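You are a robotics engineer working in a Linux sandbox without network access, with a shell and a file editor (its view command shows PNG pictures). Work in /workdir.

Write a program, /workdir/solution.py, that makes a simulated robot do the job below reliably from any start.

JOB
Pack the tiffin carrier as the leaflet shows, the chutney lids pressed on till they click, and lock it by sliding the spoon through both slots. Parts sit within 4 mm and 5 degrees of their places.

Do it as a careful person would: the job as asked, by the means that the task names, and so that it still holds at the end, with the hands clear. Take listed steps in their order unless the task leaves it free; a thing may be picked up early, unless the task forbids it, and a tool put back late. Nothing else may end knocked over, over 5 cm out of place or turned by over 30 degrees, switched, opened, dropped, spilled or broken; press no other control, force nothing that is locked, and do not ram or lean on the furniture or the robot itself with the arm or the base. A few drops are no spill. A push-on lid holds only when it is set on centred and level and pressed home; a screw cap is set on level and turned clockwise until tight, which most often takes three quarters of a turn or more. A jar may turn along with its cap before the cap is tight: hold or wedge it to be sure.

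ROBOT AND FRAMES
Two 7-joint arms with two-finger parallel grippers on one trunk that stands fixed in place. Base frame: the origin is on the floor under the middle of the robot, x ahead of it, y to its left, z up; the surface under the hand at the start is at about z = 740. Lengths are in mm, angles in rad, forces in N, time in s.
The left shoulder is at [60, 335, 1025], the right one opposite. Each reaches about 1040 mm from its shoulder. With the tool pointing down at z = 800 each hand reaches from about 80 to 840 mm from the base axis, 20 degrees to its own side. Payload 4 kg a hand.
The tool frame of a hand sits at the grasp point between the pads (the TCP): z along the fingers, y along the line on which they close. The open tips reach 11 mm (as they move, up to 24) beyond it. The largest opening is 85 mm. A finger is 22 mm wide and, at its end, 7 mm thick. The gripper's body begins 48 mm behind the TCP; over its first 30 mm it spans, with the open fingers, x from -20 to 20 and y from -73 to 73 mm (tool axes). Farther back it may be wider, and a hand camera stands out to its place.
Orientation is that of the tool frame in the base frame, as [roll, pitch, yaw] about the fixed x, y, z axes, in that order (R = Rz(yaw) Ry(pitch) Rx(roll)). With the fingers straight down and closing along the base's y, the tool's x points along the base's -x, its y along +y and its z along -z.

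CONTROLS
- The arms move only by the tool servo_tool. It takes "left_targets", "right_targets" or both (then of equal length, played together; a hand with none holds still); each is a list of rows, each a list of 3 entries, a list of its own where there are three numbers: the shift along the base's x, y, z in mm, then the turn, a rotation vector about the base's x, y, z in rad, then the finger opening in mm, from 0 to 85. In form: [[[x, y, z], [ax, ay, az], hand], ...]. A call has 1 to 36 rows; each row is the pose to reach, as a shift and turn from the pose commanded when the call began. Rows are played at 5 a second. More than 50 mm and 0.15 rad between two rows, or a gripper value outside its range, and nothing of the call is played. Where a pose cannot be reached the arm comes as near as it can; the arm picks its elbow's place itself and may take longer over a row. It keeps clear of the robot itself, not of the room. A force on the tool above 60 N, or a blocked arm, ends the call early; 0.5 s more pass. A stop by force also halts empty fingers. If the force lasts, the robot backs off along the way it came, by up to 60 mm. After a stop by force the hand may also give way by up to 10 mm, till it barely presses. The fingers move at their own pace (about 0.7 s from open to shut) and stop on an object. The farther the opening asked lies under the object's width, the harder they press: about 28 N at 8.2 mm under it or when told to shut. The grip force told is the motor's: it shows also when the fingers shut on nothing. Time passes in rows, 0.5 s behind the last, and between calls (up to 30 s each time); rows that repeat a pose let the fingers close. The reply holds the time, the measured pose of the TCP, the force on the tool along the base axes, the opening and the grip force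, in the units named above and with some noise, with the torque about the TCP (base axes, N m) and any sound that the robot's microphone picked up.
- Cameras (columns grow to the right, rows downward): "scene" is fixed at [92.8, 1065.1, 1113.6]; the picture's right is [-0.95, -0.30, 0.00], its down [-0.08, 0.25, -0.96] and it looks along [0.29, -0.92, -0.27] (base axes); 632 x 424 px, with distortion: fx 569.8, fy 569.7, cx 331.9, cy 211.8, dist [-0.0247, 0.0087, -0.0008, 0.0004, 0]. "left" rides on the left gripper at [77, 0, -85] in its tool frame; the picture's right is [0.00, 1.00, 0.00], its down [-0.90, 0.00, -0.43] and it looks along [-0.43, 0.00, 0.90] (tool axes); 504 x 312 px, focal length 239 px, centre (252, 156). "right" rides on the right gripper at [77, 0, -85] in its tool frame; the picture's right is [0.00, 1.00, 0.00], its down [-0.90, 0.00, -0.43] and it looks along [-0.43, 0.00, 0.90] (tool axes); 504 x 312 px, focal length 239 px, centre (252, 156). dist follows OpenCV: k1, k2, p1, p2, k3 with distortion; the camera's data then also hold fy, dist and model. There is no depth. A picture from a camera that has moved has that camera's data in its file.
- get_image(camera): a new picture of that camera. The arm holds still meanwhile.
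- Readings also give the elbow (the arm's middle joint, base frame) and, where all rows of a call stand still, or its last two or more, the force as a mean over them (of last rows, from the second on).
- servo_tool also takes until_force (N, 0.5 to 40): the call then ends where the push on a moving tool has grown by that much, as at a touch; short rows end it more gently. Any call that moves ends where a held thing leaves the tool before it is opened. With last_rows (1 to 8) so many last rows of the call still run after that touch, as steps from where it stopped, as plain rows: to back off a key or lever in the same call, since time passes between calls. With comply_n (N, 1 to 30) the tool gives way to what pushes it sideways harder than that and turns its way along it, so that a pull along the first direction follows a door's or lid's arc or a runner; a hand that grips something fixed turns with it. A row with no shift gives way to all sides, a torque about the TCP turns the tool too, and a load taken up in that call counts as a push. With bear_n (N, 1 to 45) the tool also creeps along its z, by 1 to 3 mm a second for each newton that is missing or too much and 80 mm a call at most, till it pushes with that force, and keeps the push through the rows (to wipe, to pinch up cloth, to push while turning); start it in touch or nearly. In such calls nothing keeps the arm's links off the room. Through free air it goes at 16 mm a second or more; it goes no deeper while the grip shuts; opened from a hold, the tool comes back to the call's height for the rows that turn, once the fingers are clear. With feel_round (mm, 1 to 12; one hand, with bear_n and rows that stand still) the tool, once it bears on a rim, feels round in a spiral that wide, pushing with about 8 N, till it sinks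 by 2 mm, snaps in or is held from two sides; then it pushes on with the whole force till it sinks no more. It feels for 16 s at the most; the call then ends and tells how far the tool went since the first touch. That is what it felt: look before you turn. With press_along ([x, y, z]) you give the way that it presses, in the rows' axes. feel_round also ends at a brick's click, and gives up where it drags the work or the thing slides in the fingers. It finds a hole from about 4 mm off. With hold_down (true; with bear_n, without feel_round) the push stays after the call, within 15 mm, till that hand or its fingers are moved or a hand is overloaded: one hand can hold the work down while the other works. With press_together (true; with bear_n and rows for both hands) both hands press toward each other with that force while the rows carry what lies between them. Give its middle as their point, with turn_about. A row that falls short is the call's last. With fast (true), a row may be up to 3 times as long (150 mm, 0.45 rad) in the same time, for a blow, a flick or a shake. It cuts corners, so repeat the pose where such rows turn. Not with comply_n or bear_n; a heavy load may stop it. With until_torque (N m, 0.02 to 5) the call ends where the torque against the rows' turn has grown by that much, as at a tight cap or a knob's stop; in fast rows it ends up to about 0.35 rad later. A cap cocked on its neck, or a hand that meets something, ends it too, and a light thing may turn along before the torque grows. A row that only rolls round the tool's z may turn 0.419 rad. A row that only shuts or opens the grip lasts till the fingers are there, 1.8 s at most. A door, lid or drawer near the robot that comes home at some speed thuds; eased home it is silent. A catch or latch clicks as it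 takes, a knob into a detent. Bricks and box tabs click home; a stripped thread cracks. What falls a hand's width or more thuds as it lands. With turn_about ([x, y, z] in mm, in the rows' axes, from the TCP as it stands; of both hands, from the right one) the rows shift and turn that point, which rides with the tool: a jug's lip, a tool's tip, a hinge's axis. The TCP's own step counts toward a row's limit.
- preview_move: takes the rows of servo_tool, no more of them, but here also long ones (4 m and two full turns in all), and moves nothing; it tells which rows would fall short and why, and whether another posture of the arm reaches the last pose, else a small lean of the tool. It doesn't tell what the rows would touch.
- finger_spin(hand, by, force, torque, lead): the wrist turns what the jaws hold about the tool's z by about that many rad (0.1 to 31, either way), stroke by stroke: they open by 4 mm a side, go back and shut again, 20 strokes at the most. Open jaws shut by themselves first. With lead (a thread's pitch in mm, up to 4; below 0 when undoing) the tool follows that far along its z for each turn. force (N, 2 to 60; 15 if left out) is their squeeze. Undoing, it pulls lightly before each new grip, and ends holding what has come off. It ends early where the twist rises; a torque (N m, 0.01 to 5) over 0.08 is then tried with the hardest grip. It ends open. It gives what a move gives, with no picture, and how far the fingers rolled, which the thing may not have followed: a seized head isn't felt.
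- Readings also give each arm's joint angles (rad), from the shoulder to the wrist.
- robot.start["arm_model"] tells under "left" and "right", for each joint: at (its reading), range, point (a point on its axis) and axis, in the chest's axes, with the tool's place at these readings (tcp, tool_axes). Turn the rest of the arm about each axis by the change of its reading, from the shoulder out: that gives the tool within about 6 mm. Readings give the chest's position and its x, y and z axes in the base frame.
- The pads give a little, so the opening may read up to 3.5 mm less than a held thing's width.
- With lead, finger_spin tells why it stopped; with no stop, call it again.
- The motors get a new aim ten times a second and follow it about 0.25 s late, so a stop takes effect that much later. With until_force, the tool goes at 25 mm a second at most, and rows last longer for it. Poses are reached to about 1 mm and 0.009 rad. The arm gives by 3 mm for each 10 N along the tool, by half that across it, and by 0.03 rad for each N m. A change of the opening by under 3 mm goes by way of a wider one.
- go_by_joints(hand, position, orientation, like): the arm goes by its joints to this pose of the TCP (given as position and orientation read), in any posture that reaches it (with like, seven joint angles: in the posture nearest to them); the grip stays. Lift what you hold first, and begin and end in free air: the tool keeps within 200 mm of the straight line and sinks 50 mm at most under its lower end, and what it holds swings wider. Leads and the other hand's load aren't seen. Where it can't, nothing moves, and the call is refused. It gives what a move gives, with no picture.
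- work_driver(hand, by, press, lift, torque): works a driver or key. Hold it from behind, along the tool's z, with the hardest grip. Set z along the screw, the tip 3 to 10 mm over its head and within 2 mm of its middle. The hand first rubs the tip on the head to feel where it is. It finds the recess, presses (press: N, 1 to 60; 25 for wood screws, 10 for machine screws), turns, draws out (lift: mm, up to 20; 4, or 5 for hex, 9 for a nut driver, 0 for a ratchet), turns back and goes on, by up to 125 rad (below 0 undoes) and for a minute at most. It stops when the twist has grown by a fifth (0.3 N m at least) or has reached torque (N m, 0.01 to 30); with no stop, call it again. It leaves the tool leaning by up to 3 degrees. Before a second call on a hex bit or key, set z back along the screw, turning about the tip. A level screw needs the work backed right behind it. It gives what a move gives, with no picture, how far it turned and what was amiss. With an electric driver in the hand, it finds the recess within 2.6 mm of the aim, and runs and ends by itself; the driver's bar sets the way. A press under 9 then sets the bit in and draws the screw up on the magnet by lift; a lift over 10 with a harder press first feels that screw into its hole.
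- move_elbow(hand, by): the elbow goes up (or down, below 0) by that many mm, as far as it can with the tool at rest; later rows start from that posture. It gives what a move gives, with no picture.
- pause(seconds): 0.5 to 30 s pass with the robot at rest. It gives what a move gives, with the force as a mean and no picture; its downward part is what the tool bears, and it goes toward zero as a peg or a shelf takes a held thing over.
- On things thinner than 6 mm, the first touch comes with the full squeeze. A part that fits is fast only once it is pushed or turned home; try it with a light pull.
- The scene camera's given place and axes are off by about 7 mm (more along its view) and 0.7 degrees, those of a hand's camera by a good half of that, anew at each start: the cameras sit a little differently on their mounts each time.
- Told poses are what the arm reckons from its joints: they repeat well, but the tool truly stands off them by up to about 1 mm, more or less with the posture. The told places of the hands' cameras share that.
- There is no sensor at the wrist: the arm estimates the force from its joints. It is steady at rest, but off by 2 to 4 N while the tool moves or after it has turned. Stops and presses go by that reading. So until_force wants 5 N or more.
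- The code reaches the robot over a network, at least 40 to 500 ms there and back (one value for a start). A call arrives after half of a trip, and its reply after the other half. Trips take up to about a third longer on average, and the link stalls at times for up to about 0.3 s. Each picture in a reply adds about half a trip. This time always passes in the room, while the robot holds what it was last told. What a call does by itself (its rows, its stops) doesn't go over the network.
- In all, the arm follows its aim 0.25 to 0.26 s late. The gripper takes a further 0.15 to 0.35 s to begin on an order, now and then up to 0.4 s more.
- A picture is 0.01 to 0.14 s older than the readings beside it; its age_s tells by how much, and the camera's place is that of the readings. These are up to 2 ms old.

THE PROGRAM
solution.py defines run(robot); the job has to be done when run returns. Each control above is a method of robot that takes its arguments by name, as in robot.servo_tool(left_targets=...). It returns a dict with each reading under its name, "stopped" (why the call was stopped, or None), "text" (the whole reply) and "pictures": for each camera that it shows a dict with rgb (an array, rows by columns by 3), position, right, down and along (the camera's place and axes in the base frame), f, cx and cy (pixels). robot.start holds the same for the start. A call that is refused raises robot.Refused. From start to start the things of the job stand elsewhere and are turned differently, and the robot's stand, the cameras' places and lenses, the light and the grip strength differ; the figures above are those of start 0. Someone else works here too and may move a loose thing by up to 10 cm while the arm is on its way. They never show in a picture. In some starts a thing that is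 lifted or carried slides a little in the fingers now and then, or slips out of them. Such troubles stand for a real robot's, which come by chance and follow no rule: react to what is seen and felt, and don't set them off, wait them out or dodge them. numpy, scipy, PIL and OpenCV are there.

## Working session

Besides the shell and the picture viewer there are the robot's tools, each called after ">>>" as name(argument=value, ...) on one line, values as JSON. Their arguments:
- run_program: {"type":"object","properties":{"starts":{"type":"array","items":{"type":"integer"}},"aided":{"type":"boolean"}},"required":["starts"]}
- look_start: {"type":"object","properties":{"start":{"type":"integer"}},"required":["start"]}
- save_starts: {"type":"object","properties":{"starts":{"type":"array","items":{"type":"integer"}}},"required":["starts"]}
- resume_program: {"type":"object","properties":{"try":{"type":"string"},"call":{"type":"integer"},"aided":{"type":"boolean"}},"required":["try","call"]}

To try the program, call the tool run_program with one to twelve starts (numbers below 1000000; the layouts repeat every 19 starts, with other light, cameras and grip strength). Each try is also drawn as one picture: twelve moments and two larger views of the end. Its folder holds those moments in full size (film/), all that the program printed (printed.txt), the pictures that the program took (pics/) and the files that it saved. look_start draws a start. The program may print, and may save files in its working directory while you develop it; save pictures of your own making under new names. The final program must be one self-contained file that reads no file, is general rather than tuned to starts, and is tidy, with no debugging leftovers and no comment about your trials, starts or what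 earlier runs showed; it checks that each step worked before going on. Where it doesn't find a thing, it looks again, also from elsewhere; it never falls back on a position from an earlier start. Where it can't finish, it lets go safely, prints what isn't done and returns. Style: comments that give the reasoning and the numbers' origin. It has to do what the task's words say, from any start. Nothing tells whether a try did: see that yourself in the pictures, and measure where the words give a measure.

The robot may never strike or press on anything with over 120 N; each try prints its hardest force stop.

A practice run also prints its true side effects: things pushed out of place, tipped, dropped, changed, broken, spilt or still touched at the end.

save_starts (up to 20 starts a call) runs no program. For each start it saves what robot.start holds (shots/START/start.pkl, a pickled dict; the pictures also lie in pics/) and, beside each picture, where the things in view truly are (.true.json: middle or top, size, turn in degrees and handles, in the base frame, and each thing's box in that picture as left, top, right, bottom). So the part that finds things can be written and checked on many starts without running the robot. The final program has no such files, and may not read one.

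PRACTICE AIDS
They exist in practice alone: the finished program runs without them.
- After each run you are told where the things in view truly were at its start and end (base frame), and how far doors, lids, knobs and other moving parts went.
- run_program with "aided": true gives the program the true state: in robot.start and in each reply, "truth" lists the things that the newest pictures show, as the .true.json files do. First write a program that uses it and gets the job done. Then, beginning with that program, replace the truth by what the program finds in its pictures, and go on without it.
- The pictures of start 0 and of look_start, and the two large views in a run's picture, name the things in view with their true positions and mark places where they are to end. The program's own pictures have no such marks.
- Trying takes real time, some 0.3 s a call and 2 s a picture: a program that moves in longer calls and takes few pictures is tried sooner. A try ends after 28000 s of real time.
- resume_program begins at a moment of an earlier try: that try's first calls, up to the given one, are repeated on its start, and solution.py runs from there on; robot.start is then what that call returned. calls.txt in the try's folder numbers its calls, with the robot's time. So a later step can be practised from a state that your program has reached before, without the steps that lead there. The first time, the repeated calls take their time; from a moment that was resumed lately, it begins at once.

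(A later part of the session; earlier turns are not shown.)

```bash
cd /workdir && cat src/a_head.py src/b_shapes.py src/c_view.py src/d_arm.py
```

```text
"""Pack the tiffin carrier as its leaflet shows and lock it with the spoon.

Lengths are in mm, angles in rad, forces in N.
"""
import copy
import functools
import itertools
from collections import Counter, namedtuple

import cv2
import numpy as np
from scipy.ndimage import gaussian_filter, gaussian_filter1d, maximum_filter1d
from scipy.optimize import least_squares
from scipy.spatial import ConvexHull
from scipy.spatial.transform import Rotation, Slerp

X, Y, Z = np.eye(3)
DEG = np.pi / 180
TABLE = 740.0


class Trouble(Exception):
    """A step did not go as planned; the caller looks again and retries."""


class Slipped(Trouble):
    """The held part has left the fingers."""


# ---------------------------------------------------------------- poses

def turn(vector):
    return Rotation.from_rotvec(vector).as_matrix()


def turn_vector(matrix):
    return Rotation.from_matrix(matrix).as_rotvec()


def unit(v):
    return v / (np.linalg.norm(v, axis=-1, keepdims=True) + 1e-12)


def heading(v):
    return np.arctan2(v[1], v[0])


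def level(angle):
    """The level unit vector with this heading."""
    return np.array([np.cos(angle), np.sin(angle), 0.0])


def shifts_round(way):
    return [way * X, -way * X, way * Y, -way * Y]


def wrap(angle, period=2 * np.pi):
    return (angle + period / 2) % period - period / 2


def apart(a, b):
    """Distance as seen from above."""
    return np.linalg.norm((np.asarray(a) - b)[..., :2], axis=-1)


class Pose:
    """A rigid transform. `a @ b` composes poses, `a @ points` maps points."""

    def __init__(self, p=(0, 0, 0), R=np.eye(3)):
        self.p, self.R = np.array(p, float), np.array(R, float)

    @staticmethod
    def flat(p, yaw=0.0, dip=0.0):
        return Pose(p, turn(Z * yaw) @ turn(Y * dip))

    def __matmul__(self, other):
        if isinstance(other, Pose):
            return Pose(self @ other.p, self.R @ other.R)
        return np.asarray(other, float) @ self.R.T + self.p

    def __add__(self, shift):
        return Pose(self.p + shift, self.R)

    def at_height(self, z):
        return Pose([*self.p[:2], z], self.R)

    def nudged(self, step, pivot=0 * Z):
        """Shifted by step[:3] and turned by step[3:] about a pivot, all in its own axes."""
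        R = turn(step[3:])
        return self @ Pose(step[:3] + pivot - R @ pivot, R)

    @property
    def inv(self):
        return Pose(-self.p @ self.R, self.R.T)

    @property
    def yaw(self):
        return heading(self.R[:, 0])

    @property
    def dip(self):
        return -np.arcsin(np.clip(self.R[2, 0], -1, 1))

    @property
    def tilt(self):
        return np.arccos(min(1.0, abs(self.R[2, 2])))


# ---------------------------------------------------------------- the hand's shape

def tip_reach(opening):
    """How far the tips stand beyond the TCP. They swing on 57 mm links: 11 mm open, 24 shut."""
    return np.sqrt(57.0 ** 2 - (opening / 2 - 6.0) ** 2) - 32.7


@functools.lru_cache(256)
def finger_boxes(opening):
    """Both fingers as (low, high) corners in tool axes, measured with the other hand's camera."""
    half, tip = opening / 2, tip_reach(opening)
    boxes = [((-11, half, tip - 38), (11, half + 7.5, tip)),                # pad
             ((-8, half, tip - 38), (8, half + 13.5, tip - 6.5)),           # its backing
             ((-14, half, tip - 44), (14, half + 18, tip - 38))]            # its joint
    for share in (0.25, 0.5, 0.75, 1.0):                                    # the slanting links
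        out = half + 30 + share * max(37 - half, 0)
        bottom = tip - 43 + (share - 0.25) * (-25 - tip)
        thick = 14 if share == 0.25 else 19.5
        boxes.append(((-thick, min(half, 25), -92), (thick, out, bottom)))
    boxes = np.array(boxes, float)
    return np.concatenate([boxes, np.sort(boxes * [1, -1, 1], axis=1)])


BODY_BOXES = np.array([((-21, -42, -100), (21, 42, -47)),       # palm
                       ((-30, -40, -100), (30, 40, -78)),
                       ((-57, -14, -122), (-30, 14, -82)),      # plug
                       ((63, -15, -116), (100, 15, -82)),       # camera
                       ((30, -15, -128), (70, 15, -104)),       # its bracket
                       ((0, -47, -175), (78, 47, -137)),        # the wrist's sensor housing
                       ((-55, -55, -370), (55, 55, -245))], float)  # wrist joint
WRIST_RADIUS = 39.0  # from 100 mm behind the TCP


@functools.lru_cache(256)
def hand_points(opening):
    """Corners and midpoints of all the hand's boxes."""
    boxes = np.concatenate([finger_boxes(opening), BODY_BOXES])
    shares = np.array(list(itertools.product((0, 0.5, 1), repeat=3)))
    return (boxes[:, :1] + shares * (boxes[:, 1:] - boxes[:, :1])).reshape(-1, 3)


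def lowest(hand, opening):
    return (hand @ hand_points(opening))[:, 2].min()


def clearance(pose, opening, points, enough=12.0):
    """The least distance between the hand and any of the points."""
    local = pose.inv @ points
    local = local[(abs(local - [20, 0, -170]) < np.add([80, 73, 195], enough)).all(1)]
    boxes = np.concatenate([finger_boxes(opening), BODY_BOXES])[:, :, None]
    gaps = np.linalg.norm(np.maximum(np.maximum(boxes[:, 0] - local, local - boxes[:, 1]), 0), axis=2)
    wrist = np.maximum(apart(local, 0) - WRIST_RADIUS, local[:, 2] + 100)
    return min(gaps.min(initial=enough), wrist.min(initial=enough))


# ---------------------------------------------------------------- pictures

# The hand camera's nominal mount (right, down, along in tool axes).
CAMERA_TILT = 25.5 * DEG
MOUNT = Pose([77, 0, -85], turn(-CAMERA_TILT * Y) @ turn(90 * DEG * Z))


class View:
    """One hand camera picture, with the hand's pose and opening."""

    def __init__(self, picture, opening, mount):
        self.rgb = np.asarray(picture["rgb"], np.float32)
        self.f = picture["f"]
        # The stated centre counts from the pixel's corner, arrays from its middle.
        self.centre = np.array([picture["cx"], picture["cy"]]) - 0.5
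        axes = np.transpose([picture["right"], picture["down"], picture["along"]])
        self.tool = Pose(picture["position"], turn(turn_vector(axes))) @ MOUNT.inv
        self.opening = opening
        self.edge_maps, self.tints = {}, {}
        self.remount(mount)

    def remount(self, mount):
        self.camera = self.tool @ mount
        self.clear = np.ones(self.rgb.shape[:2], np.uint8)
        for low, high in finger_boxes(self.opening):
            self.clear &= 1 - self.covered(self.tool @ list(itertools.product(*zip(low, high))))

    def covered(self, points):
        """A mask of the pixels that a convex thing covers."""
        hull = cv2.convexHull(np.clip(self.project(points), -9999, 9999).round().astype(np.int32))
        return cv2.polylines(cv2.fillConvexPoly(np.zeros_like(self.clear), hull, 1), [hull], True, 1, 3)

    def only(self, clear):
        twin = copy.copy(self)
        twin.clear, twin.edge_maps, twin.tints = self.clear & clear, {}, {}
        return twin

    def past(self, points):
        """This view without the pixels that a held thing covers."""
        return self.only(1 - self.covered(points))

    def through(self, points):
        """What this view shows through an opening."""
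        return self.only(self.covered(points))

    def project(self, points):
        local = self.camera.inv @ points
        return local[..., :2] / np.maximum(local[..., 2:], 1.0) * self.f + self.centre

    def rays(self, pixels):
        slopes = (np.asarray(pixels, float) - self.centre) / self.f
        return np.concatenate([slopes, np.ones_like(slopes[..., :1])], -1) @ self.camera.R.T

    def on_plane(self, pixels, point, normal=Z):
        rays = self.rays(pixels)
        return self.camera.p + rays * ((point - self.camera.p) @ normal / (rays @ normal))[..., None]

    def sees(self, points):
        return sample(self.clear, self.project(points), cv2.INTER_NEAREST) > 0

    def chroma(self):
        """Log ratios red/green and green/blue, less those of the greyish background."""
        ratios = -np.diff(np.log(cv2.GaussianBlur(self.rgb, (0, 0), 0.6) + 8), axis=2)
        cast = np.median(ratios[(abs(ratios).max(2) < 0.25) & (self.clear > 0)], axis=0)
        return ratios - np.clip(cast, -0.08, 0.08)

    def tinted(self, tint):
        """This view with, as its first channel, how much of a tint each pixel has (0 to 120)."""
        if tint not in self.tints:
            share = self.chroma @ [1, 1j] / complex(*tint)
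            amount = np.clip(share.real, 0, 1) * np.clip((38 - abs(np.angle(share, deg=True))) / 12, 0, 1)
            amount *= self.rgb.max(2) > 30
            near = cv2.blur(cv2.dilate(amount, np.ones((7, 7))), (3, 3))
            twin = self.tints[tint] = copy.copy(self)
            twin.rgb = np.dstack([120 * amount, 0.25 * self.rgb * near[..., None]]).astype(np.float32)
            twin.edge_maps = {}
        return self.tints[tint]

    def edge_map(self, blur):
        """Edge direction as (cos, sin) of its doubled angle, so that dark-to-light and
        light-to-dark count alike: polished steel shows either. Strong edges saturate."""
        if blur not in self.edge_maps:
            smooth = cv2.GaussianBlur(self.rgb, (0, 0), 0.7)
            gx, gy = (cv2.Sobel(smooth, -1, *order, scale=1 / 8) for order in ((1, 0), (0, 1)))
            power = (gx * gx + gy * gy).mean(2) + 5.0 ** 2
            field = np.dstack([(gx * gx - gy * gy).mean(2), (2 * gx * gy).mean(2)]) / power[..., None]
            self.edge_maps[blur] = cv2.GaussianBlur(field * self.clear[..., None], (0, 0), blur)
        return self.edge_maps[blur]

    def outline(self, edges):
        """Pixels of an edge model's points, and the normals to the edges there."""
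        ends = self.project(edges)
        along = unit(ends[..., 1, :] - ends[..., 0, :])
        return ends[..., 0, :], along[..., ::-1] * [-1, 1]

    def find_edges(self, pixels, normals, reach):
        """How far along each normal the clearest edge within reach lies, and its weight."""
        steps = np.arange(-reach - 1, reach + 1.01, 0.25)
        line = pixels[:, None] + normals[:, None] * steps[:, None]
        side = normals[:, None, ::-1] * [-1, 1]
        profile = sum(sample(self.rgb, line + side * k, cv2.INTER_CUBIC) for k in (-1, 0, 1)) / 3
        contrast = np.linalg.norm(profile[:, 4:] - profile[:, :-4], axis=2)
        steps = steps[2:-2]
        before, here, after = contrast[:, :-2], contrast[:, 1:-1], contrast[:, 2:]
        peaks = here * (here >= before) * (here > after)
        best = (np.sqrt(peaks) * np.exp(-0.5 * (steps[1:-1] / reach) ** 2)).argmax(1)
        before, here, after, peak = (a[np.arange(len(best)), best] for a in (before, here, after, peaks))
        gap = steps[1:-1][best] + 0.125 * np.clip((after - before) / (2 * here - before - after + 1e-6), -1, 1)
        visible = sample(self.clear, line[:, [0, -1]], cv2.INTER_NEAREST).all(1)
        return gap, visible * peak ** 2 / (peak ** 2 + 12.0 ** 2)


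def sample(image, pixels, interpolation=cv2.INTER_LINEAR):
    """The image's values at any array of pixel places; 0 outside of it."""
    flat = np.clip(pixels, -999, 9999).astype(np.float32).reshape(-1, 2)
    grid = np.pad(flat, ((0, -len(flat) % 256 + 256), (0, 0))).reshape(-1, 256, 2)
    values = cv2.remap(image, grid, None, interpolation)
    return values.reshape(-1, *image.shape[2:])[:len(flat)].reshape(np.shape(pixels)[:-1] + image.shape[2:])


# An edge model is an array (n, 2, 3): points on a thing's edges, each with a
# second point 1 mm farther along that edge.

def line(a, b, spacing=2.0):
    a, b = np.array(a, float), np.array(b, float)
    count = max(2, round(np.linalg.norm(b - a) / spacing))
    points = a + (b - a) * ((np.arange(count) + 0.5) / count)[:, None]
    return np.stack([points, points + unit(b - a)], 1)


def ring(radius, z, spacing=3.0):
    angles = np.linspace(0, 2 * np.pi, max(6, round(2 * np.pi * radius / spacing)), endpoint=False)
    out = np.stack([np.cos(angles), np.sin(angles), 0 * angles], 1)
    return np.stack([out * radius, out * radius + np.cross(Z, out)], 1) + Z * z


def silhouette(points):
    """The edge model of a convex thing, given points all over its surface."""
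    def model(eye):
        axes = np.linalg.svd((points.mean(0) - eye)[None])[2]
        local = (points - eye) @ axes.T
        flat = (local[:, 1:] / local[:, :1] * np.linalg.norm(eye)).astype(np.float32)
        loop = cv2.convexHull(flat, returnPoints=False).ravel()
        loop = np.r_[loop, loop[0]]
        way = np.r_[0, np.linalg.norm(np.diff(flat[loop], axis=0), axis=1).cumsum()]
        at = np.linspace(0, way[-1], 64, endpoint=False)[:, None] + [0, 1]
        return np.dstack([np.interp(at % way[-1], way, column) for column in points[loop].T])
    return model


def mirrored(edges, *axes):
    edges = np.concatenate(edges)
    for axis in axes:
        edges = np.concatenate([edges, edges * (1 - 2 * axis)])
    return edges


def search_edges(views, model, guess, span, step, yaws=(0.0,), blur=1.5):
    """The pose, on a level grid round the guess, at which a model best covers the edges seen."""
    ticks = np.arange(-span, span + 0.01, step)
    shifts = np.array([[x, y, 0] for x in ticks for y in ticks])
    best = (-np.inf, guess)
    for yaw in yaws:
        pose = Pose(guess.p, turn(Z * yaw) @ guess.R)
        score = 0
        for view in views:
            edges = pose @ model(pose.inv @ view.camera.p)
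            nx, ny = view.outline(edges)[1].T
            seen = sample(view.edge_map(blur), view.project(edges[:, 0] + shifts[:, None]))
            score = score + (seen[..., 0] * (nx * nx - ny * ny) + seen[..., 1] * 2 * nx * ny).mean(1)
        if score.max() > best[0]:
            best = (score.max(), pose + shifts[score.argmax()])
    return best[1], best[0] / len(views)


def fit_edges(views, model, guess, slack, reaches=(3, 2, 1.5, 1.5), pivot=0 * Z):
    """Refine a pose until the model lies on the edges seen.

    `model(eye)` gives the edges that show from a camera place in the thing's own axes.
    `slack` tells how far the guess may be off along and about those axes.
    """
    def pose_for(state):
        return guess.nudged(state * slack, pivot)

    state = np.zeros(6)
    for reach in reaches:
        pose = pose_for(state)
        found = []
        for view in views:
            edges = model(pose.inv @ view.camera.p)
            pixels, normals = view.outline(pose @ edges)
            moved = [view.project(pose_for(state + 0.01 * e) @ edges[:, 0]) for e in np.eye(6)]
            slopes = ((np.array(moved) - pixels) * normals).sum(2).T / 0.01
            found.append((slopes, *view.find_edges(pixels, normals, reach)))
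        slopes, gaps, weights = (np.concatenate(column) for column in zip(*found))
        change = np.zeros(6)
        for scale in np.geomspace(reach, reach / 3, 5):  # Cauchy weights drop stray edges
            trust = weights / (1 + ((gaps - slopes @ change) / scale) ** 2)
            change = np.linalg.solve((slopes.T * trust) @ slopes + np.eye(6), (slopes.T * trust) @ gaps - state)
        state += change
    return pose_for(state)


def edge_gap(view, model, pose):
    """The mean gap in pixels between a model and the edges seen next to it."""
    gaps, weights = view.find_edges(*view.outline(pose @ model(pose.inv @ view.camera.p)), 2.5)
    return np.average(np.minimum(abs(gaps), 1.5), weights=weights + 1e-9)


def score_of(sighting):
    return sighting[1]


# ---------------------------------------------------------------- arms

FAST = 220.0  # mm/s through free air
GRIP_STEP = 3.1  # a smaller change of the opening would go by way of a wider one
FINGERS_DOWN = np.diag([-1.0, 1.0, -1.0])
UPPER_ARM, FOREARM, WRIST_TO_TCP = 421.0, 314.0, 309.5  # from the arm model
RIGHT_SHOULDER = np.array([60.0, -335.0, 1025.0])
MAST = np.array([-66.0, 0.0, 0.0])  # the pole between the arms, 60 thick


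def hand_pose(p, yaw, pitch=0.0, roll=0.0):
    """Fingers down, the camera looking along `yaw`. Pitch swings the tips that way,
    roll swings them along the line on which they close."""
    return Pose(p, turn(Z * yaw) @ turn(-Y * pitch) @ turn(X * roll) @ FINGERS_DOWN)


def aimed(eye, point):
    """The hand poses that put the camera at `eye`, looking at a point."""
    along = unit(point - eye)
    swing = Pose(R=turn(unit(np.cross(-Z, along)) * np.arccos(-along[2])))
    hands = [swing @ hand_pose((0, 0, 0), yaw, -CAMERA_TILT) for yaw in angles(180, 15)[1:]]
    return [hand + (eye - hand @ MOUNT.p) for hand in hands]


def lean_and_yaw(pose):
    """Split a tool orientation into a yaw and a lean (a level turn vector) after it."""
    fingers = pose.R[:, 2]
    lean = unit(np.cross(-Z, fingers)) * np.arccos(np.clip(-fingers[2], -1, 1))
    return lean, heading(-(turn(-lean) @ pose.R)[:, 0])


def pace(path, speed, turn_speed=0.65):
    """A path as rows 0.2 s apart, easing in and out. A row may span 50 mm and 0.15 rad."""
    places, turns = np.array([pose.p for pose in path]), Rotation.from_matrix([pose.R for pose in path])
    steps = np.maximum(np.linalg.norm(np.diff(places, axis=0), axis=1) / speed,
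                       (turns[1:] * turns[:-1].inv()).magnitude() / turn_speed)
    times = np.r_[0, (steps + 1e-6).cumsum()]
    shares = []
    while sum(shares) < times[-1] * 5:  # each call of 36 rows begins and ends at rest
        count = int(np.clip(np.ceil(times[-1] * 5 - sum(shares)) + 2, 3, 36))
        shares += [min(1, (min(row, count - 1 - row) + 0.5) / 2) for row in range(count)]
    at = np.minimum(np.cumsum(shares) / sum(shares), 1) * times[-1]
    return [Pose([np.interp(t, times, column) for column in places.T], R)
            for t, R in zip(at, Slerp(times, turns)(at).as_matrix())]


class Arm:
    def __init__(self, robot, side):
        self.robot, self.side = robot, side
        self.sign = 1 if side == "left" else -1
        self.shoulder = RIGHT_SHOULDER * [1, -self.sign, 1]
        self.mount = MOUNT
        self.home = hand_pose([380, 520 * self.sign, 1130], np.pi + 0.5 * self.sign)
        self.grip = 85.0
        self.strength = None
        self.bias = np.zeros(6)
        self.load = self.held = None  # the part in the fingers, and its pose in tool axes
        self.sounds = ""
        self.take_in(robot.start)

    def take_in(self, reply):
        self.reply = reply
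        self.sounds += str(reply.get("heard") or "")
        self.read()

    def read(self):
        reply = self.reply
        orientation = Rotation.from_euler("xyz", reply[self.side + "_orientation"]).as_matrix()
        self.pose = Pose(reply[self.side + "_position"] + self.bias[:3], turn(self.bias[3:]) @ orientation)
        self.opening = reply[self.side + "_grip_width"]
        self.squeeze = reply[self.side + "_gripper_force"]
        self.joints = np.array(reply[self.side + "_joint angles"])

    def is_at(self, pose):
        miss = pose.inv @ self.pose
        return np.linalg.norm(miss.p) < 5 and np.linalg.norm(turn_vector(miss.R)) < 0.04

    def is_holding(self):
        return self.squeeze > 2 and self.opening > 2

    def unload(self):
        """Note that the load is left where the hand has it now, and return it."""
        part = self.load
        part.pose = self.pose @ self.held
        self.load = self.held = None
        return part

    def wrist(self, pose):
        return pose.p - WRIST_TO_TCP * pose.R[:, 2] - self.shoulder

    def posture(self, pose):
        """Joint angles for a pose, with the elbow straight above the shoulder-wrist line."""
        wrist = self.wrist(pose)
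        span, bearing = np.linalg.norm(wrist), heading(wrist)
        elbow = np.arccos(np.clip((span ** 2 - UPPER_ARM ** 2 - FOREARM ** 2) / (2 * UPPER_ARM * FOREARM), -1, 1))
        shoulder = np.arccos(wrist[2] / span) - heading(UPPER_ARM * X + FOREARM * level(elbow))
        forearm = turn(Z * bearing) @ turn(Y * (shoulder + elbow))
        local = forearm.T @ pose.R
        twist, bend = heading(local[:, 2]), np.arccos(np.clip(local[2, 2], -1, 1))
        if abs(twist) > np.pi / 2:
            twist, bend = wrap(twist + np.pi), -bend
        roll = heading((turn(-Y * bend) @ turn(-Z * twist) @ local)[:, 0])
        return np.array([-self.sign * bearing, shoulder, 0, elbow, self.sign * twist, bend,
                         self.sign * wrap(roll + np.pi)])

    def reaches(self, pose, margin=1.0):
        """Whether the joints stay well inside their ranges (2.53, 2.04 and 3.05 rad),
        and the wrist clear of the mast and the other shoulder."""
        q, wrist = self.posture(pose), self.wrist(pose) + self.shoulder
        return (0.3 * margin < q[3] < 2.53 - 0.07 * margin and abs(q[5]) < 2.04 - 0.12 * margin
                and abs(q[6] + q[4] * np.cos(q[5])) < 3.05 - 0.3 * margin
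                and apart(wrist, MAST) > 105 and np.linalg.norm(wrist - self.shoulder * [1, -1, 1]) > 220)

    def cramp(self, pose):
        """How much higher the hand must be to keep the wrist 265 mm from the shoulder, which is
        as close as the elbow lets it come."""
        wrist = self.wrist(pose)
        return max(0, np.sqrt(265 ** 2 - apart(wrist, 0) ** 2) - wrist[2]) if apart(wrist, 0) < 265 else 0

    def passes(self, start, goal):
        """Whether it reaches all along a way, without the wrist bending back and turning over."""
        poses = [pose + self.cramp(pose) * Z for pose in self.between(start, goal)[::2]]
        return all(self.reaches(pose, 0.5) and self.posture(pose)[5] > 0.1 for pose in poses)

    def winding(self, pose):
        """The yaw, counted so that it never passes the wrist's dead angle, where the camera
        looks away from the shoulder."""
        bearing = heading(self.wrist(pose))
        return bearing + (lean_and_yaw(pose)[1] - bearing) % (2 * np.pi)

    def between(self, start, goal, level_load=False):
        """Closely spaced poses on a straight way. With a level load the lean turns with the hand."""
        first, last = lean_and_yaw(start)[0], lean_and_yaw(goal)[0]
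        yaw, swing = self.winding(start), self.winding(goal) - self.winding(start)
        count = 2 + int(max(np.linalg.norm(goal.p - start.p) / 15, (np.linalg.norm(last - first) + abs(swing)) / 0.1))
        poses = []
        for s in np.linspace(0, 1, count):
            lean = (turn(Z * level_load * swing * s) @ first * (1 - s)
                    + turn(Z * level_load * swing * (s - 1)) @ last * s)
            poses.append(Pose(start.p + s * (goal.p - start.p), turn(lean)) @ hand_pose((0, 0, 0), yaw + s * swing))
        return poses

    def servo(self, poses, **options):
        """Play poses as rows. Returns why the call was stopped, or None."""
        rows = [[(pose.p - self.pose.p).tolist(), turn_vector(pose.R @ self.pose.R.T).tolist(), float(self.grip)]
                for pose in poses]
        self.take_in(self.robot.servo_tool(**{self.side + "_targets": rows}, **options))
        if self.load and (not self.is_holding() or "left the tool" in (self.reply["stopped"] or "")):
            raise Slipped(f"the {self.unload().name} slipped out of the fingers")
        return self.reply["stopped"]

    def follow(self, path, speed):
        """Go through free air; anything that keeps the hand from its goal is Trouble."""
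        poses = pace(path, speed)
        for first in range(0, len(poses), 36):
            leg = poses[first:first + 36]
            stopped = self.servo(leg)
            # Rows count from the commanded pose, which after a touch is not the measured one.
            if not stopped and not self.is_at(leg[-1]):
                self.settle()
                stopped = self.servo(pace([self.pose, leg[-1]], 60)[:36])
            if stopped or not self.is_at(leg[-1]):
                raise Trouble(f"the {self.side} hand did not get there: {stopped or 'it fell short'}")

    def move(self, goal, speed=100.0):
        self.follow(self.between(self.pose, goal), speed)

    def feel_to(self, goal, force=7.0, near=2.0):
        """Go gently till the hand gets there or meets something. Returns the way that is left.

        The force is off by up to 4 N on the move, so a stop counts only when it comes twice
        at one place, or `near` the goal.
        """
        stop = np.inf
        while True:
            poses = pace([self.pose, goal], 24.0)
            stopped = self.servo(poses[:36], until_force=force)
            left = np.linalg.norm(goal.p - self.pose.p)
            if left < near or left > stop - 1.5 or not stopped and len(poses) <= 36:
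                return left
            stop = left

    def touch_down(self, force, way):
        """Sink step by step till something bears this force; at rest the reading is steady enough
        for that. Returns whether it came within this way."""
        def push_after(step):
            self.servo([self.pose + -step * Z] * 5)
            return self.reply[self.side + "_mean force"][2]

        free = push_after(0.3)
        return any(push_after(0.7) > free + force for _ in range(round(way / 0.7)))

        self.grip = np.clip(opening, 0, 85)
        self.servo([self.pose])

    def test_strength(self):
        self.set_grip(0)
        self.settle()
        self.strength = self.squeeze
        self.set_grip(85)

    def close_on(self, width, force):
        """Close on a thing with about this force; the full strength comes 8.2 mm under its width.
        A step that ends barely under a soft thing's width can bring the full strength too, and
        dent it. So it goes well under in one step."""
        self.set_grip(width - max(8.2 * force / self.strength, 4.5))
        if force - self.squeeze > GRIP_STEP / 8.2 * self.strength / 2:
            self.set_grip(self.grip - GRIP_STEP)

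    def unwind(self, pose):
        """Go by the joints to the plain elbow-up posture that `posture` assumes."""
        self.take_in(self.robot.go_by_joints(
            hand=self.side, position=pose.p.tolist(), like=self.posture(pose).tolist(),
            orientation=Rotation.from_matrix(pose.R).as_euler("xyz").tolist()))

    def raise_elbow(self):
        """Over many moves the elbow wanders to the side, where `reaches` no longer holds."""
        if abs(self.joints[2]) > 0.5:
            self.take_in(self.robot.move_elbow(hand=self.side, by=200))

    def is_wound_up(self):
        """Whether a wrist joint is near its end, or the elbow has come round over the shoulder."""
        return abs(self.joints[2]) > 1.5 or abs(self.joints[4:]).max() > 2.9

    def settle(self):
        self.take_in(self.robot.pause(seconds=0.5))

    def look(self):
        """A picture at rest: the hand still drifts by about 1 mm as a move ends.

        The camera's told place is steadier than the TCP reading and differs from it by
        about 1 mm, so the readings are brought to agree with it.
        """
        self.settle()
        view = View(self.robot.get_image(camera=self.side)["pictures"][self.side], self.opening, self.mount)
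        self.bias += 0.3 * np.r_[view.tool.p - self.pose.p, turn_vector(view.tool.R @ self.pose.R.T)]
        self.read()
        return view
```

```bash
cd /workdir && cat src/e_calibrate.py src/f_steel.py src/i_bench.py
```

```text
# ---------------------------------------------------------------- camera calibration

def leaflet_pose(foot_x, yaw, lean=30 * DEG):
    """The leaning sheet: x is its normal, y runs along its foot, z up its face."""
    return Pose([foot_x, 150, TABLE], turn(Z * yaw) @ turn(Y * lean))


def sheet_points(sheet, cells, pitch):
    """Base frame places of the cells of a flattened picture of the sheet."""
    return sheet @ (cells[..., :1] * pitch * Y - 450 * Y + cells[..., 1:] * pitch * Z)


def flatten(view, sheet, pitch):
    """The sheet's plane as seen square on, evened in brightness, and which part of it shows."""
    cells = np.dstack(np.meshgrid(np.arange(900 // pitch), np.arange(300 // pitch)))
    points = sheet_points(sheet, cells, pitch)
    grey = cv2.GaussianBlur(sample(view.rgb.mean(2), view.project(points)), (0, 0), 1)
    mean = cv2.GaussianBlur(grey, (0, 0), 12 / pitch)
    shown = cv2.erode(view.sees(points).astype(np.uint8), np.ones((9, 9)), borderValue=0)
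    return np.clip((grey - mean) / (mean + 10), -0.5, 0.5), shown


def find_leaflet(views):
    """The plane on which the print looks the same from all views."""
    def agreement(sheet):
        flats = [flatten(view, sheet, 4) for view in views]
        return sum((a * b)[m & n > 0].sum() / np.sqrt((a * a)[m & n > 0].sum() * (b * b)[m & n > 0].sum() + 100)
                   for (a, m), (b, n) in itertools.combinations(flats, 2))

    foot = max(range(450, 850, 12), key=lambda x: agreement(leaflet_pose(x, 0)))
    return max((leaflet_pose(foot + dx, yaw * DEG) for dx in (-12, -6, 0, 6, 12) for yaw in range(-6, 7, 3)),
               key=agreement)


def match_print(views, sheet, far):
    """Corners of the print seen in two views: (view, pixels, view, pixels) for each pair."""
    pitch, window, matches = 1.5, (17, 17), []
    flats = [flatten(view, sheet, pitch) for view in views]
    flats = [(view, (128 + 250 * flat).astype(np.uint8), shown) for view, (flat, shown) in zip(views, flats)]
    for (one, a, m), (two, b, n) in itertools.combinations(flats, 2):
        corners = cv2.goodFeaturesToTrack(a, 60, 0.05, 12, mask=cv2.erode(m & n, np.ones((11, 11))))
        if corners is None:
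            continue
        corners = corners.reshape(-1, 2)
        moved = cv2.calcOpticalFlowPyrLK(a, b, corners, None, winSize=window, maxLevel=2 if far else 1)[0]
        good = np.array([np.linalg.norm(p - q) < (15 if far else 3) and cv2.matchTemplate(
            cv2.getRectSubPix(a, window, p), cv2.getRectSubPix(b, window, q), cv2.TM_CCOEFF_NORMED)[0, 0] > 0.9
            for p, q in zip(corners, moved)])
        if good.sum() > 3:
            matches.append((one, one.project(sheet_points(sheet, corners[good], pitch)),
                            two, two.project(sheet_points(sheet, moved[good], pitch))))
    return matches


def pad_edges(opening):
    """The pads' clearest edges; their rounded corners stand back by 1.3 mm."""
    half, tip = opening / 2, tip_reach(opening)
    return mirrored([line((9.7, half + 1.5, tip - 1.3), (9.7, half + 5.5, tip - 1.3), 0.5),
                     line((-6, half, tip), (6, half, tip)),
                     line((-10.7, half, tip - 25), (-10.7, half, tip - 6)),
                     line((11, half + 6.7, tip - 13), (11, half + 6.7, tip - 5)),
                     line((11, half + 2, tip - 37.2), (11, half + 6, tip - 37.2), 1)], Y)


def calibrate(views, sheet):
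    """The camera's true mount, and the leaflet's plane.

    The stated mount is off by several mm and half a degree. The print, seen as the hand
    turns, fixes the camera's axes; the pads in its picture fix its place on the hand.
    """
    slack = np.array([4, 4, 6, 0.01, 0.01, 0.01, 20, 0.002, 0.05])
    state = np.zeros(9)
    pads = pad_edges(np.mean([view.opening for view in views]))

    def unpack(state):
        s = state * slack
        return MOUNT.nudged(s[:6]), sheet.nudged([s[6], 0, 0, 0, s[7], s[8]])

    def errors(state):
        mount, plane = unpack(state)
        for view in views:
            view.camera = view.tool @ mount
        misses = np.concatenate([one.on_plane(a, plane.p, plane.R[:, 0]) - two.on_plane(b, plane.p, plane.R[:, 0])
                                 for one, a, two, b in matches]) @ plane.R[:, 1:]
        pad_misses = ((views[0].project(views[0].tool @ pads[:, 0]) - pad_pixels) * normals).sum(1)
        return np.r_[misses.ravel() / 2, pad_misses * pad_weight, state]

    for reach, pad_weight in ((12, 0.2), (6, 0.6), (3, 2), (2, 2)):
        mount, plane = unpack(state)
        for view in views:
            view.remount(mount)
        matches = match_print(views, plane, far=reach > 6)
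        if sum(len(match[1]) for match in matches) < 30:
            raise Trouble("the leaflet's print can't be made out")
        pixels, normals = views[0].outline(views[0].tool @ pads)
        gaps = np.median([view.find_edges(pixels, normals, reach)[0] for view in views], axis=0)
        pad_pixels = pixels + normals * gaps[:, None]
        state = least_squares(errors, state, loss="soft_l1", f_scale=0.3).x
    mount, plane = unpack(state)
    for view in views:
        view.remount(mount)
    return mount, plane


# ---------------------------------------------------------------- the steel parts

# Sizes measured on the parts. Each has its origin under its middle and x through its lugs.
TIN_RADIUS, TIN_HEIGHT, TIN_FLOOR, DIVIDER_TOP, LUG_TOP = 68.0, 56.0, 6.0, 20.5, 49.0
RIM_RADIUS, RIM_Z = 67.0, 55.0  # a tin's rim as it is seen
TIN_BORE = 64.0  # as the fingers feel it
FRAME_RADIUS, FRAME_FLOOR, STACK_PITCH = 72.5, 6.0, 52.0
KNOB_RADIUS, KNOB_TOP, COVER_TOP = 17.5, 22.0, 6.0
UPRIGHT_IN, UPRIGHT_OUT, UPRIGHT_HALF, UPRIGHT_TOP = 70.0, 73.0, 13.0, 210.0
SLOT_Z, SLOT_HALF_WIDTH, SLOT_HALF_HEIGHT = 189.5, 8.0, 3.75
SPOON_TIP, BAR_HALF_WIDTH, BAR_HALF_HEIGHT = -112.5, 5.5, 1.5
BOWL_X, BOWL_LENGTH, BOWL_WIDTH, BOWL_DEPTH = 89.5, 46.0, 32.0, 6.5
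TRAY, REST_TOP = TABLE + 4.0, 18.0

DIVIDERS = {  # end points, from above
    "red": [(level(k * 60 * DEG) * 3, level(k * 60 * DEG) * 65) for k in range(6)],
    "yellow": [(-65 * Y, 65 * Y)] + [(-57 * X + y * Y, 57 * X + y * Y) for y in (-32.5, 32.5)],
    "green": [],
}


def lug_edges(z):
    return mirrored([line((69, 15, z), (80, 15, z), 1.5), line((68, 20, z), (80, 20, z), 1.5),
                     line((80, 15, z), (80, 20, z), 1.5)], X, Y)


def fittings_model(colour):
    """The dividers or rings inside a tin, by which the three tins differ."""
    inside = [line(a, b, 5) + DIVIDER_TOP * Z + side * np.cross(Z, unit(b - a))
              for a, b in DIVIDERS[colour] for side in (-0.8, 0.8)]
    inside = np.concatenate(inside or [ring(radius, 13.5, 4) + x * X for x in (-32, 32) for radius in (24.5, 27.5)])

    def model(eye):
        points = inside[:, 0]
        at_rim = points + (eye - points) * ((TIN_HEIGHT - points[:, 2:]) / (eye[2] - points[:, 2:]))
        return inside[apart(at_rim, 0) < TIN_RADIUS - 4]
    return model


def tin_model(colour):
    fittings = fittings_model(colour)
    outside = [ring(RIM_RADIUS + 0.7, RIM_Z, 5), ring(RIM_RADIUS - 0.8, RIM_Z, 5), lug_edges(LUG_TOP)]
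    return lambda eye: np.concatenate(outside + [fittings(eye)])


def cover_model(eye):
    return np.concatenate([ring(TIN_RADIUS, COVER_TOP), ring(KNOB_RADIUS, KNOB_TOP), lug_edges(COVER_TOP)])


def upright_edges(eye, bottom):
    """Outline and slot of the face that each upright turns to the camera."""
    edges = []
    for side in (-1, 1):
        x = side * (UPRIGHT_IN if side * eye[0] < UPRIGHT_IN else UPRIGHT_OUT)
        low, high = SLOT_Z - SLOT_HALF_HEIGHT, SLOT_Z + SLOT_HALF_HEIGHT
        edges += [line((x, UPRIGHT_HALF, bottom), (x, UPRIGHT_HALF, 196), 3),
                  line((x, UPRIGHT_HALF, 197), (x, 4, UPRIGHT_TOP)),
                  line((x, SLOT_HALF_WIDTH, low), (x, SLOT_HALF_WIDTH, high))]
        edges += [line((x, 0, z), (x, y, z)) for y, z in ((4, UPRIGHT_TOP), (7, low), (7, high))]
    return mirrored(edges, Y)


def frame_model(eye):
    base = ring(FRAME_RADIUS, FRAME_FLOOR)
    return np.concatenate([base[abs(base[:, 0, 1]) > UPRIGHT_HALF], upright_edges(eye, 12)])


def closed_carrier_model(cover):
    """What shows from the side above the tins; `cover` is the lid's pose in the frame."""
    knob = silhouette(np.concatenate([ring(KNOB_RADIUS, z, 1.5)[:, 0] for z in (COVER_TOP + 2, KNOB_TOP)]))
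    return lambda eye: np.concatenate([upright_edges(eye, 172), cover @ knob(cover.inv @ eye),
                                       cover @ ring(TIN_RADIUS, COVER_TOP, 8)])


def bowl_rim():
    """The outline of the spoon's bowl, round its own middle."""
    rim = ring(20, 0, 1.5) * [BOWL_LENGTH / 40, BOWL_WIDTH / 40, 1]
    return rim[rim[:, 0, 0] > -20]


def spoon_model(eye):
    """The spoon's outline; its origin is the middle of its bar's thickness, x points to the bowl."""
    shoulder, corner = (SPOON_TIP + 8, BAR_HALF_WIDTH, 0), (SPOON_TIP, 3, 0)
    bar = mirrored([line(shoulder, (BOWL_X - BOWL_LENGTH / 2, BAR_HALF_WIDTH, 0), 5), line(corner, shoulder),
                    line(SPOON_TIP * X, corner, 1)], Y)
    # The outline follows the bar's lower edge on the camera's side, else its upper edge.
    bar[..., 2] = np.where(bar[..., 1] * (eye[1] - bar[..., 1]) > 0, -BAR_HALF_HEIGHT, BAR_HALF_HEIGHT)
    return np.concatenate([bar, bowl_rim() + BOWL_X * X])


def tray_rim(half_x, half_y):
    """The top of a tray's rim: 3 mm thick, 12 high, its corners rounded by 15."""
    edges = []
    for inset in (0, 3):
        corner = ring(15 - inset, 12)
        edges += [line((half_x - inset, 0, 12), (half_x - inset, half_y - 15, 12), 3),
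                  line((0, half_y - inset, 12), (half_x - 15, half_y - inset, 12), 3),
                  corner[(corner[:, 0, :2] > 0).all(1)] + [half_x - 15, half_y - 15, 0]]
    return mirrored(edges, X, Y)


def egg_cradles():
    """The tops of the two cradles on the white tray."""
    cradle = mirrored([line((x, 13, 15), (x, 33, 15)) for x in (23, 26)]
                      + [line((0, y, 15), (26, y, 15)) for y in (30, 33)], X, Y)
    return np.concatenate([cradle + [x, -95, 0] for x in (-91.5, -21.5)])


def spoon_rests():
    """The tops of the two blocks on the white tray."""
    rest = mirrored([line((0, 4, 0), (14, 4, 0)), line((14, 0, 0), (14, 4, 0))], X, Y)
    return np.concatenate([rest + [113, y, REST_TOP] for y in (-45, 83)])


def find_anywhere(views, edges, count):
    """The likeliest places on the table for a level outline."""
    places = np.dstack(np.meshgrid(np.arange(100, 860, 2), np.arange(-620, 860, 2), 0)).astype(float)
    cells = (edges[:, 0, 1::-1] / 2).round().astype(int)
    half = abs(cells).max()
    score = np.zeros(places.shape[:2], np.float32)
    for view in views:
        nx, ny = view.outline(edges + view.camera.p * [1, 1, 0])[1].T
        template = np.zeros((2 * half + 1, 2 * half + 1, 2), np.float32)
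        np.add.at(template, tuple(cells.T + half), np.c_[nx * nx - ny * ny, 2 * nx * ny])
        seen = sample(view.edge_map(1.5), view.project(places + edges[0, 0, 2] * Z))
        score = np.maximum(score, sum(cv2.filter2D(seen[..., k], -1, template[..., k]) for k in (0, 1)))
    peaks = score == cv2.dilate(score, np.ones((41, 41)))
    return places[peaks][np.argsort(-score[peaks])[:count]]


# ---------------------------------------------------------------- what stands where

WHITE_TRAY, RED_TRAY = (138, 148), (154, 174)  # half sizes
TO_THE_RIGHT = -np.pi / 2
CELL = 5.0  # of the height map


class Bench:
    """The things on the table, as last seen."""

    def __init__(self):
        self.frame, self.cover, self.spoon = make_frame(), make_cover(), make_spoon()
        self.tins = {colour: make_tin(colour) for colour in DIVIDERS}
        self.pakodas = [copy.copy(pakoda) for pakoda in [make_pakoda()] * 6]
        self.eggs = [copy.copy(egg) for egg in [make_egg()] * 2]
        self.pots = {colour: make_pot(colour) for colour in ("green", "red")}
        self.caps = {colour: make_cap(colour) for colour in self.pots}
        self.loose = [*self.tins.values(), self.cover, self.spoon, *self.pakodas, *self.eggs,
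                      *self.pots.values(), *self.caps.values()]
        self.packed = [self.frame]
        self.top = self.frame  # the uppermost steel part in the frame
        self.trays = {}
        self.fixed = np.zeros((0, 3))

    def obstacles(self, without):
        """Points on all things but one. The spoon's grips are made to fit beside its rests."""
        points = [part.pose @ part.surface for part in self.loose + self.packed if part.pose and part is not without]
        if self.trays and without is not self.spoon:
            points.append(self.trays[WHITE_TRAY] @ spoon_rests()[:, 0])
        return np.concatenate([self.fixed] + points)

    def floor(self, p):
        on_tray = any((abs(pose.inv @ p)[:2] < size).all() for size, pose in self.trays.items())
        return TRAY if on_tray else TABLE

    def on_brink(self, p):
        """How far a point lies into the last 30 mm before the table's near or right edge.
        These run at least 188 and 305 mm from the white tray's middle."""
        return max(0, *(30 - (self.trays[WHITE_TRAY].inv @ p)[:2] - (188, 305)))

    def resting(self, part, pose):
        return Pose.flat([*pose.p[:2], self.floor(pose.p) - part.bottom], pose.yaw)

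    def over_dividers(self, hand, opening):
        """A hand pose, raised so far that the fingers clear the dividers of the uppermost tin."""
        return hand + max(0, self.top.pose.p[2] + self.top.finger_floor - lowest(hand, opening)) * Z

    def heights(self, without, berth=0, more=None):
        """A function that tells how high all things but one stand within 20 mm of given points.
        The frame counts as a pillar of radius `berth`."""
        def cells(points):
            return tuple(np.clip((points[:, :2] + [200, 900]) / CELL, 0, [259, 379]).astype(int).T)

        points = self.obstacles(without) if more is None else np.concatenate([self.obstacles(without), more])
        if berth and self.frame.pose:
            pillar = lathe(*[(radius, UPRIGHT_TOP) for radius in range(10, berth, 20)])
            points = np.concatenate([points, self.frame.pose @ pillar])
        grid = np.full((260, 380), TRAY + TIN_HEIGHT)  # as high as a tin, should one have been moved
        np.maximum.at(grid, cells(points), points[:, 2])
        grid = cv2.dilate(grid, np.ones((9, 9)))
        return lambda points: grid[cells(points)]

    def note_trays(self, views):
        for size in (WHITE_TRAY, RED_TRAY):
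            rim = tray_rim(*size)
            edges = np.concatenate([rim, egg_cradles()]) if size == WHITE_TRAY else rim
            surface = np.concatenate([edges, tray_rim(*np.add(size, 2)), tray_rim(*np.add(size, -2))])[:, 0]
            tray = Part("tray", surface, 1, model=lambda eye: edges[::5])
            guesses = [Pose.flat(p + TABLE * Z, yaw) for yaw in angles(4, 4)
                       for p in find_anywhere(views, Pose.flat(TABLE * Z, yaw) @ rim, 3)
                       if size == WHITE_TRAY or apart(p, self.trays[WHITE_TRAY].p) > 250]
            self.trays[size] = max((tray.sight(views, guess, 6, 2 * DEG) for guess in guesses), key=score_of)[0]
            self.fixed = np.concatenate([self.fixed, self.trays[size] @ tray.surface])

    def note_leaflet(self, views, sheet):
        """The sheet is 460 wide, and stands where the views agree on what its plane shows."""
        pitch = 4
        flats = [flatten(view, sheet, pitch) for view in views]
        agreement = sum((a * b * m * n)[:60].sum(0) for (a, m), (b, n) in itertools.combinations(flats, 2))
        agreement = np.minimum(agreement / np.percentile(agreement, 70), 1)
        first = np.convolve(agreement, np.ones(460 // pitch), "valid").argmax()
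        cells = np.dstack(np.meshgrid(np.arange(first - 6, first + 460 // pitch + 6, 2), np.arange(0, 78, 2)))
        self.fixed = np.concatenate([self.fixed, sheet_points(sheet, cells, pitch).reshape(-1, 3)])

    def note_all(self, views):
        self.note_steel(views)
        self.note_coloured(views)
        if self.spoon in self.loose:
            self.note_spoon(views)

    def note_steel(self, views):
        """Find the frame with what is packed in it, and the tins and lid that are still loose."""
        def sightings(part, z):
            radius, height = rims.get(part, (RIM_RADIUS, RIM_Z))
            places = find_anywhere(views, ring(radius, z + height), 6)
            return [part.sight(views, Pose(p + z * Z), 4, np.pi) for p in places]

        def with_marks(part, model, found):
            """The rims look alike, so what sets a part apart counts once more."""
            return [(pose, score and score + search_edges(part.shown_in(views, pose), model, pose, 2, 1)[1])
                    for pose, score in found]

        rims = {self.frame: (FRAME_RADIUS, FRAME_FLOOR), self.cover: (TIN_RADIUS, COVER_TOP)}
        rise = self.top.pose.p[2] - TABLE if self.top.pose else 0
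        stacks = sightings(self.top, TABLE + rise)
        if self.top.pose:
            stacks.append(self.top.sight(views, self.top.pose, 4, 0.05))
        pose, score = max(with_marks(self.top, lambda eye: self.bare_uprights(eye) - rise * Z, stacks), key=score_of)
        if score < 2 * self.top.least_score:
            raise Trouble("the frame is not to be seen")
        self.shift_stack(pose)
        marks = {tin: fittings_model(colour) for colour, tin in self.tins.items()}
        marks[self.cover] = lambda eye: ring(KNOB_RADIUS, KNOB_TOP)
        found = {part: [(pose, score * (apart(pose.p, self.frame.pose.p) > 120))
                        for pose, score in with_marks(part, model, sightings(part, TRAY))]
                 for part, model in marks.items() if part in self.loose}
        choices = [choice for choice in itertools.product(*found.values())
                   if all(apart(a.p, b.p) > 100 for (a, _), (b, _) in itertools.combinations(choice, 2))]
        for part, (pose, _) in zip(found, max(choices, key=lambda choice: sum(map(score_of, choice)), default=())):
            part.pose = facing(self.resting(part, pose), TO_THE_RIGHT)

    def bare_uprights(self, eye):
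        covered = 12 if self.top is self.frame else self.top.pose.p[2] - TABLE + self.top.top
        return upright_edges(eye, min(covered, 172))

    def note_spoon(self, views):
        """The spoon lies on its rests, unless it shows clearly better somewhere else."""
        def from_bowl(eye):
            return spoon_model(eye + BOWL_X * X) - BOWL_X * X

        spoon = self.spoon
        on_rests = self.trays[WHITE_TRAY] @ Pose.flat((113, 0, REST_TOP + BAR_HALF_HEIGHT), TO_THE_RIGHT)
        pose, score = spoon.sight(views, on_rests, 4, 2 * DEG)
        found = [(pose, score + 0.1)]
        for yaw in angles(180, 20)[1:]:
            bowl = Pose.flat((TRAY + BOWL_DEPTH) * Z, yaw)
            for p in find_anywhere(views, bowl @ bowl_rim(), 3):
                shown = spoon.shown_in(views, bowl @ Pose(-BOWL_X * X) + p)
                if shown:
                    guess = search_edges(shown, from_bowl, bowl + p, 2, 2, angles(14, 1))[0] @ Pose(-BOWL_X * X)
                    found.append(spoon.sight(views, self.resting(spoon, guess), 2, 0.0))
        spoon.pose = max(found, key=score_of)[0]

    def sightings(self, part, views, z):
        """Everything in the views that could be this coloured part standing at about this height."""
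        found = []
        middle = z + (part.top - part.bottom) / 2
        for p in find_patches(views, part.tint, middle, 0.45 * part.radius, 1.3 * part.radius):
            pose, score = part.sight(views, Pose([*p[:2], z - part.bottom]), 8, np.pi, rise=2)
            inside = pose @ ring(0.55 * part.radius, 0.75 * part.top)[:, 0]
            seen = np.concatenate([sample(view.chroma, view.project(inside))[view.sees(inside)] for view in views])
            if score > 0.4 and len(seen):
                seen = seen[np.argsort(np.linalg.norm(seen, axis=1))[len(seen) // 2:]].mean(0)
                if min([*TINTS.values(), (0.08, 0.04)], key=lambda tint: apart(seen, tint)) == part.tint:
                    found.append((pose, score))
        return found

    def note_coloured(self, views):
        """Give each loose coloured part the best sighting that no other part explains better."""
        parts = [part for part in self.loose if part.tint]
        found = [(score, name, pose) for name, part in {part.name: part for part in parts}.items()
                 for pose, score in self.sightings(part, views, TABLE + 2)
                 if apart(pose.p, self.frame.pose.p) > TIN_RADIUS + 10]
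        for part in parts:
            part.pose = None
        for score, name, pose in sorted(found, key=lambda entry: -entry[0]):
            waiting = [part for part in parts if part.name == name and not part.pose]
            if waiting and all(apart(part.pose.p, pose.p) > 22 for part in parts if part.pose):
                waiting[0].pose = self.resting(waiting[0], pose)

    def note_packed(self, part):
        self.loose.remove(part)
        self.packed.append(part)

    def note_lost(self, part):
        self.packed.remove(part)
        self.loose.append(part)
        part.pose = None

    def shift_stack(self, pose):
        """The uppermost steel part was seen at this pose; all that is packed went with it."""
        pose = Pose.flat([*pose.p[:2], self.top.pose.p[2] if self.top.pose else TABLE], pose.yaw)
        if self.top.pose:
            pose = facing(pose, self.top.pose.yaw)
            shift = pose @ self.top.pose.inv
            for part in self.packed:
                part.pose = shift @ part.pose
        else:  # the frame's x, the leaflet's right, is where the spoon goes in
            pose = facing(pose, heading(RIGHT_SHOULDER - pose.p))
        self.top.pose = pose

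    def note_stack(self, view, span=8):
        """Bring the frame and its contents up to date from a close view. Returns how much higher
        they show than they are, as the arm's reckoning of its own height is a little off."""
        pose, score = self.top.sight([view], self.top.pose, span, span / 100, rise=1)
        edges = pose @ self.top.model(pose.inv @ view.camera.p)[:, 0]
        if score < 0.23 * max(view.sees(edges).mean(), 0.3):  # the hand and its load hide a part of them
            raise Trouble("the frame is not where it was")
        self.shift_stack(pose)
        if self.top is not self.frame:
            slack = [0.5, 0.5, 0.01, 1e-4, 1e-4, 0.007]
            self.frame.pose = fit_edges([view], self.bare_uprights, self.frame.pose, slack)
        return pose.p[2] - self.top.pose.p[2]


def facing(pose, yaw):
    """Of a pose and its twin half a turn away, the one that is nearer to this yaw."""
    return pose @ Pose.flat((0, 0, 0), np.pi * (abs(wrap(pose.yaw - yaw)) > np.pi / 2))
```

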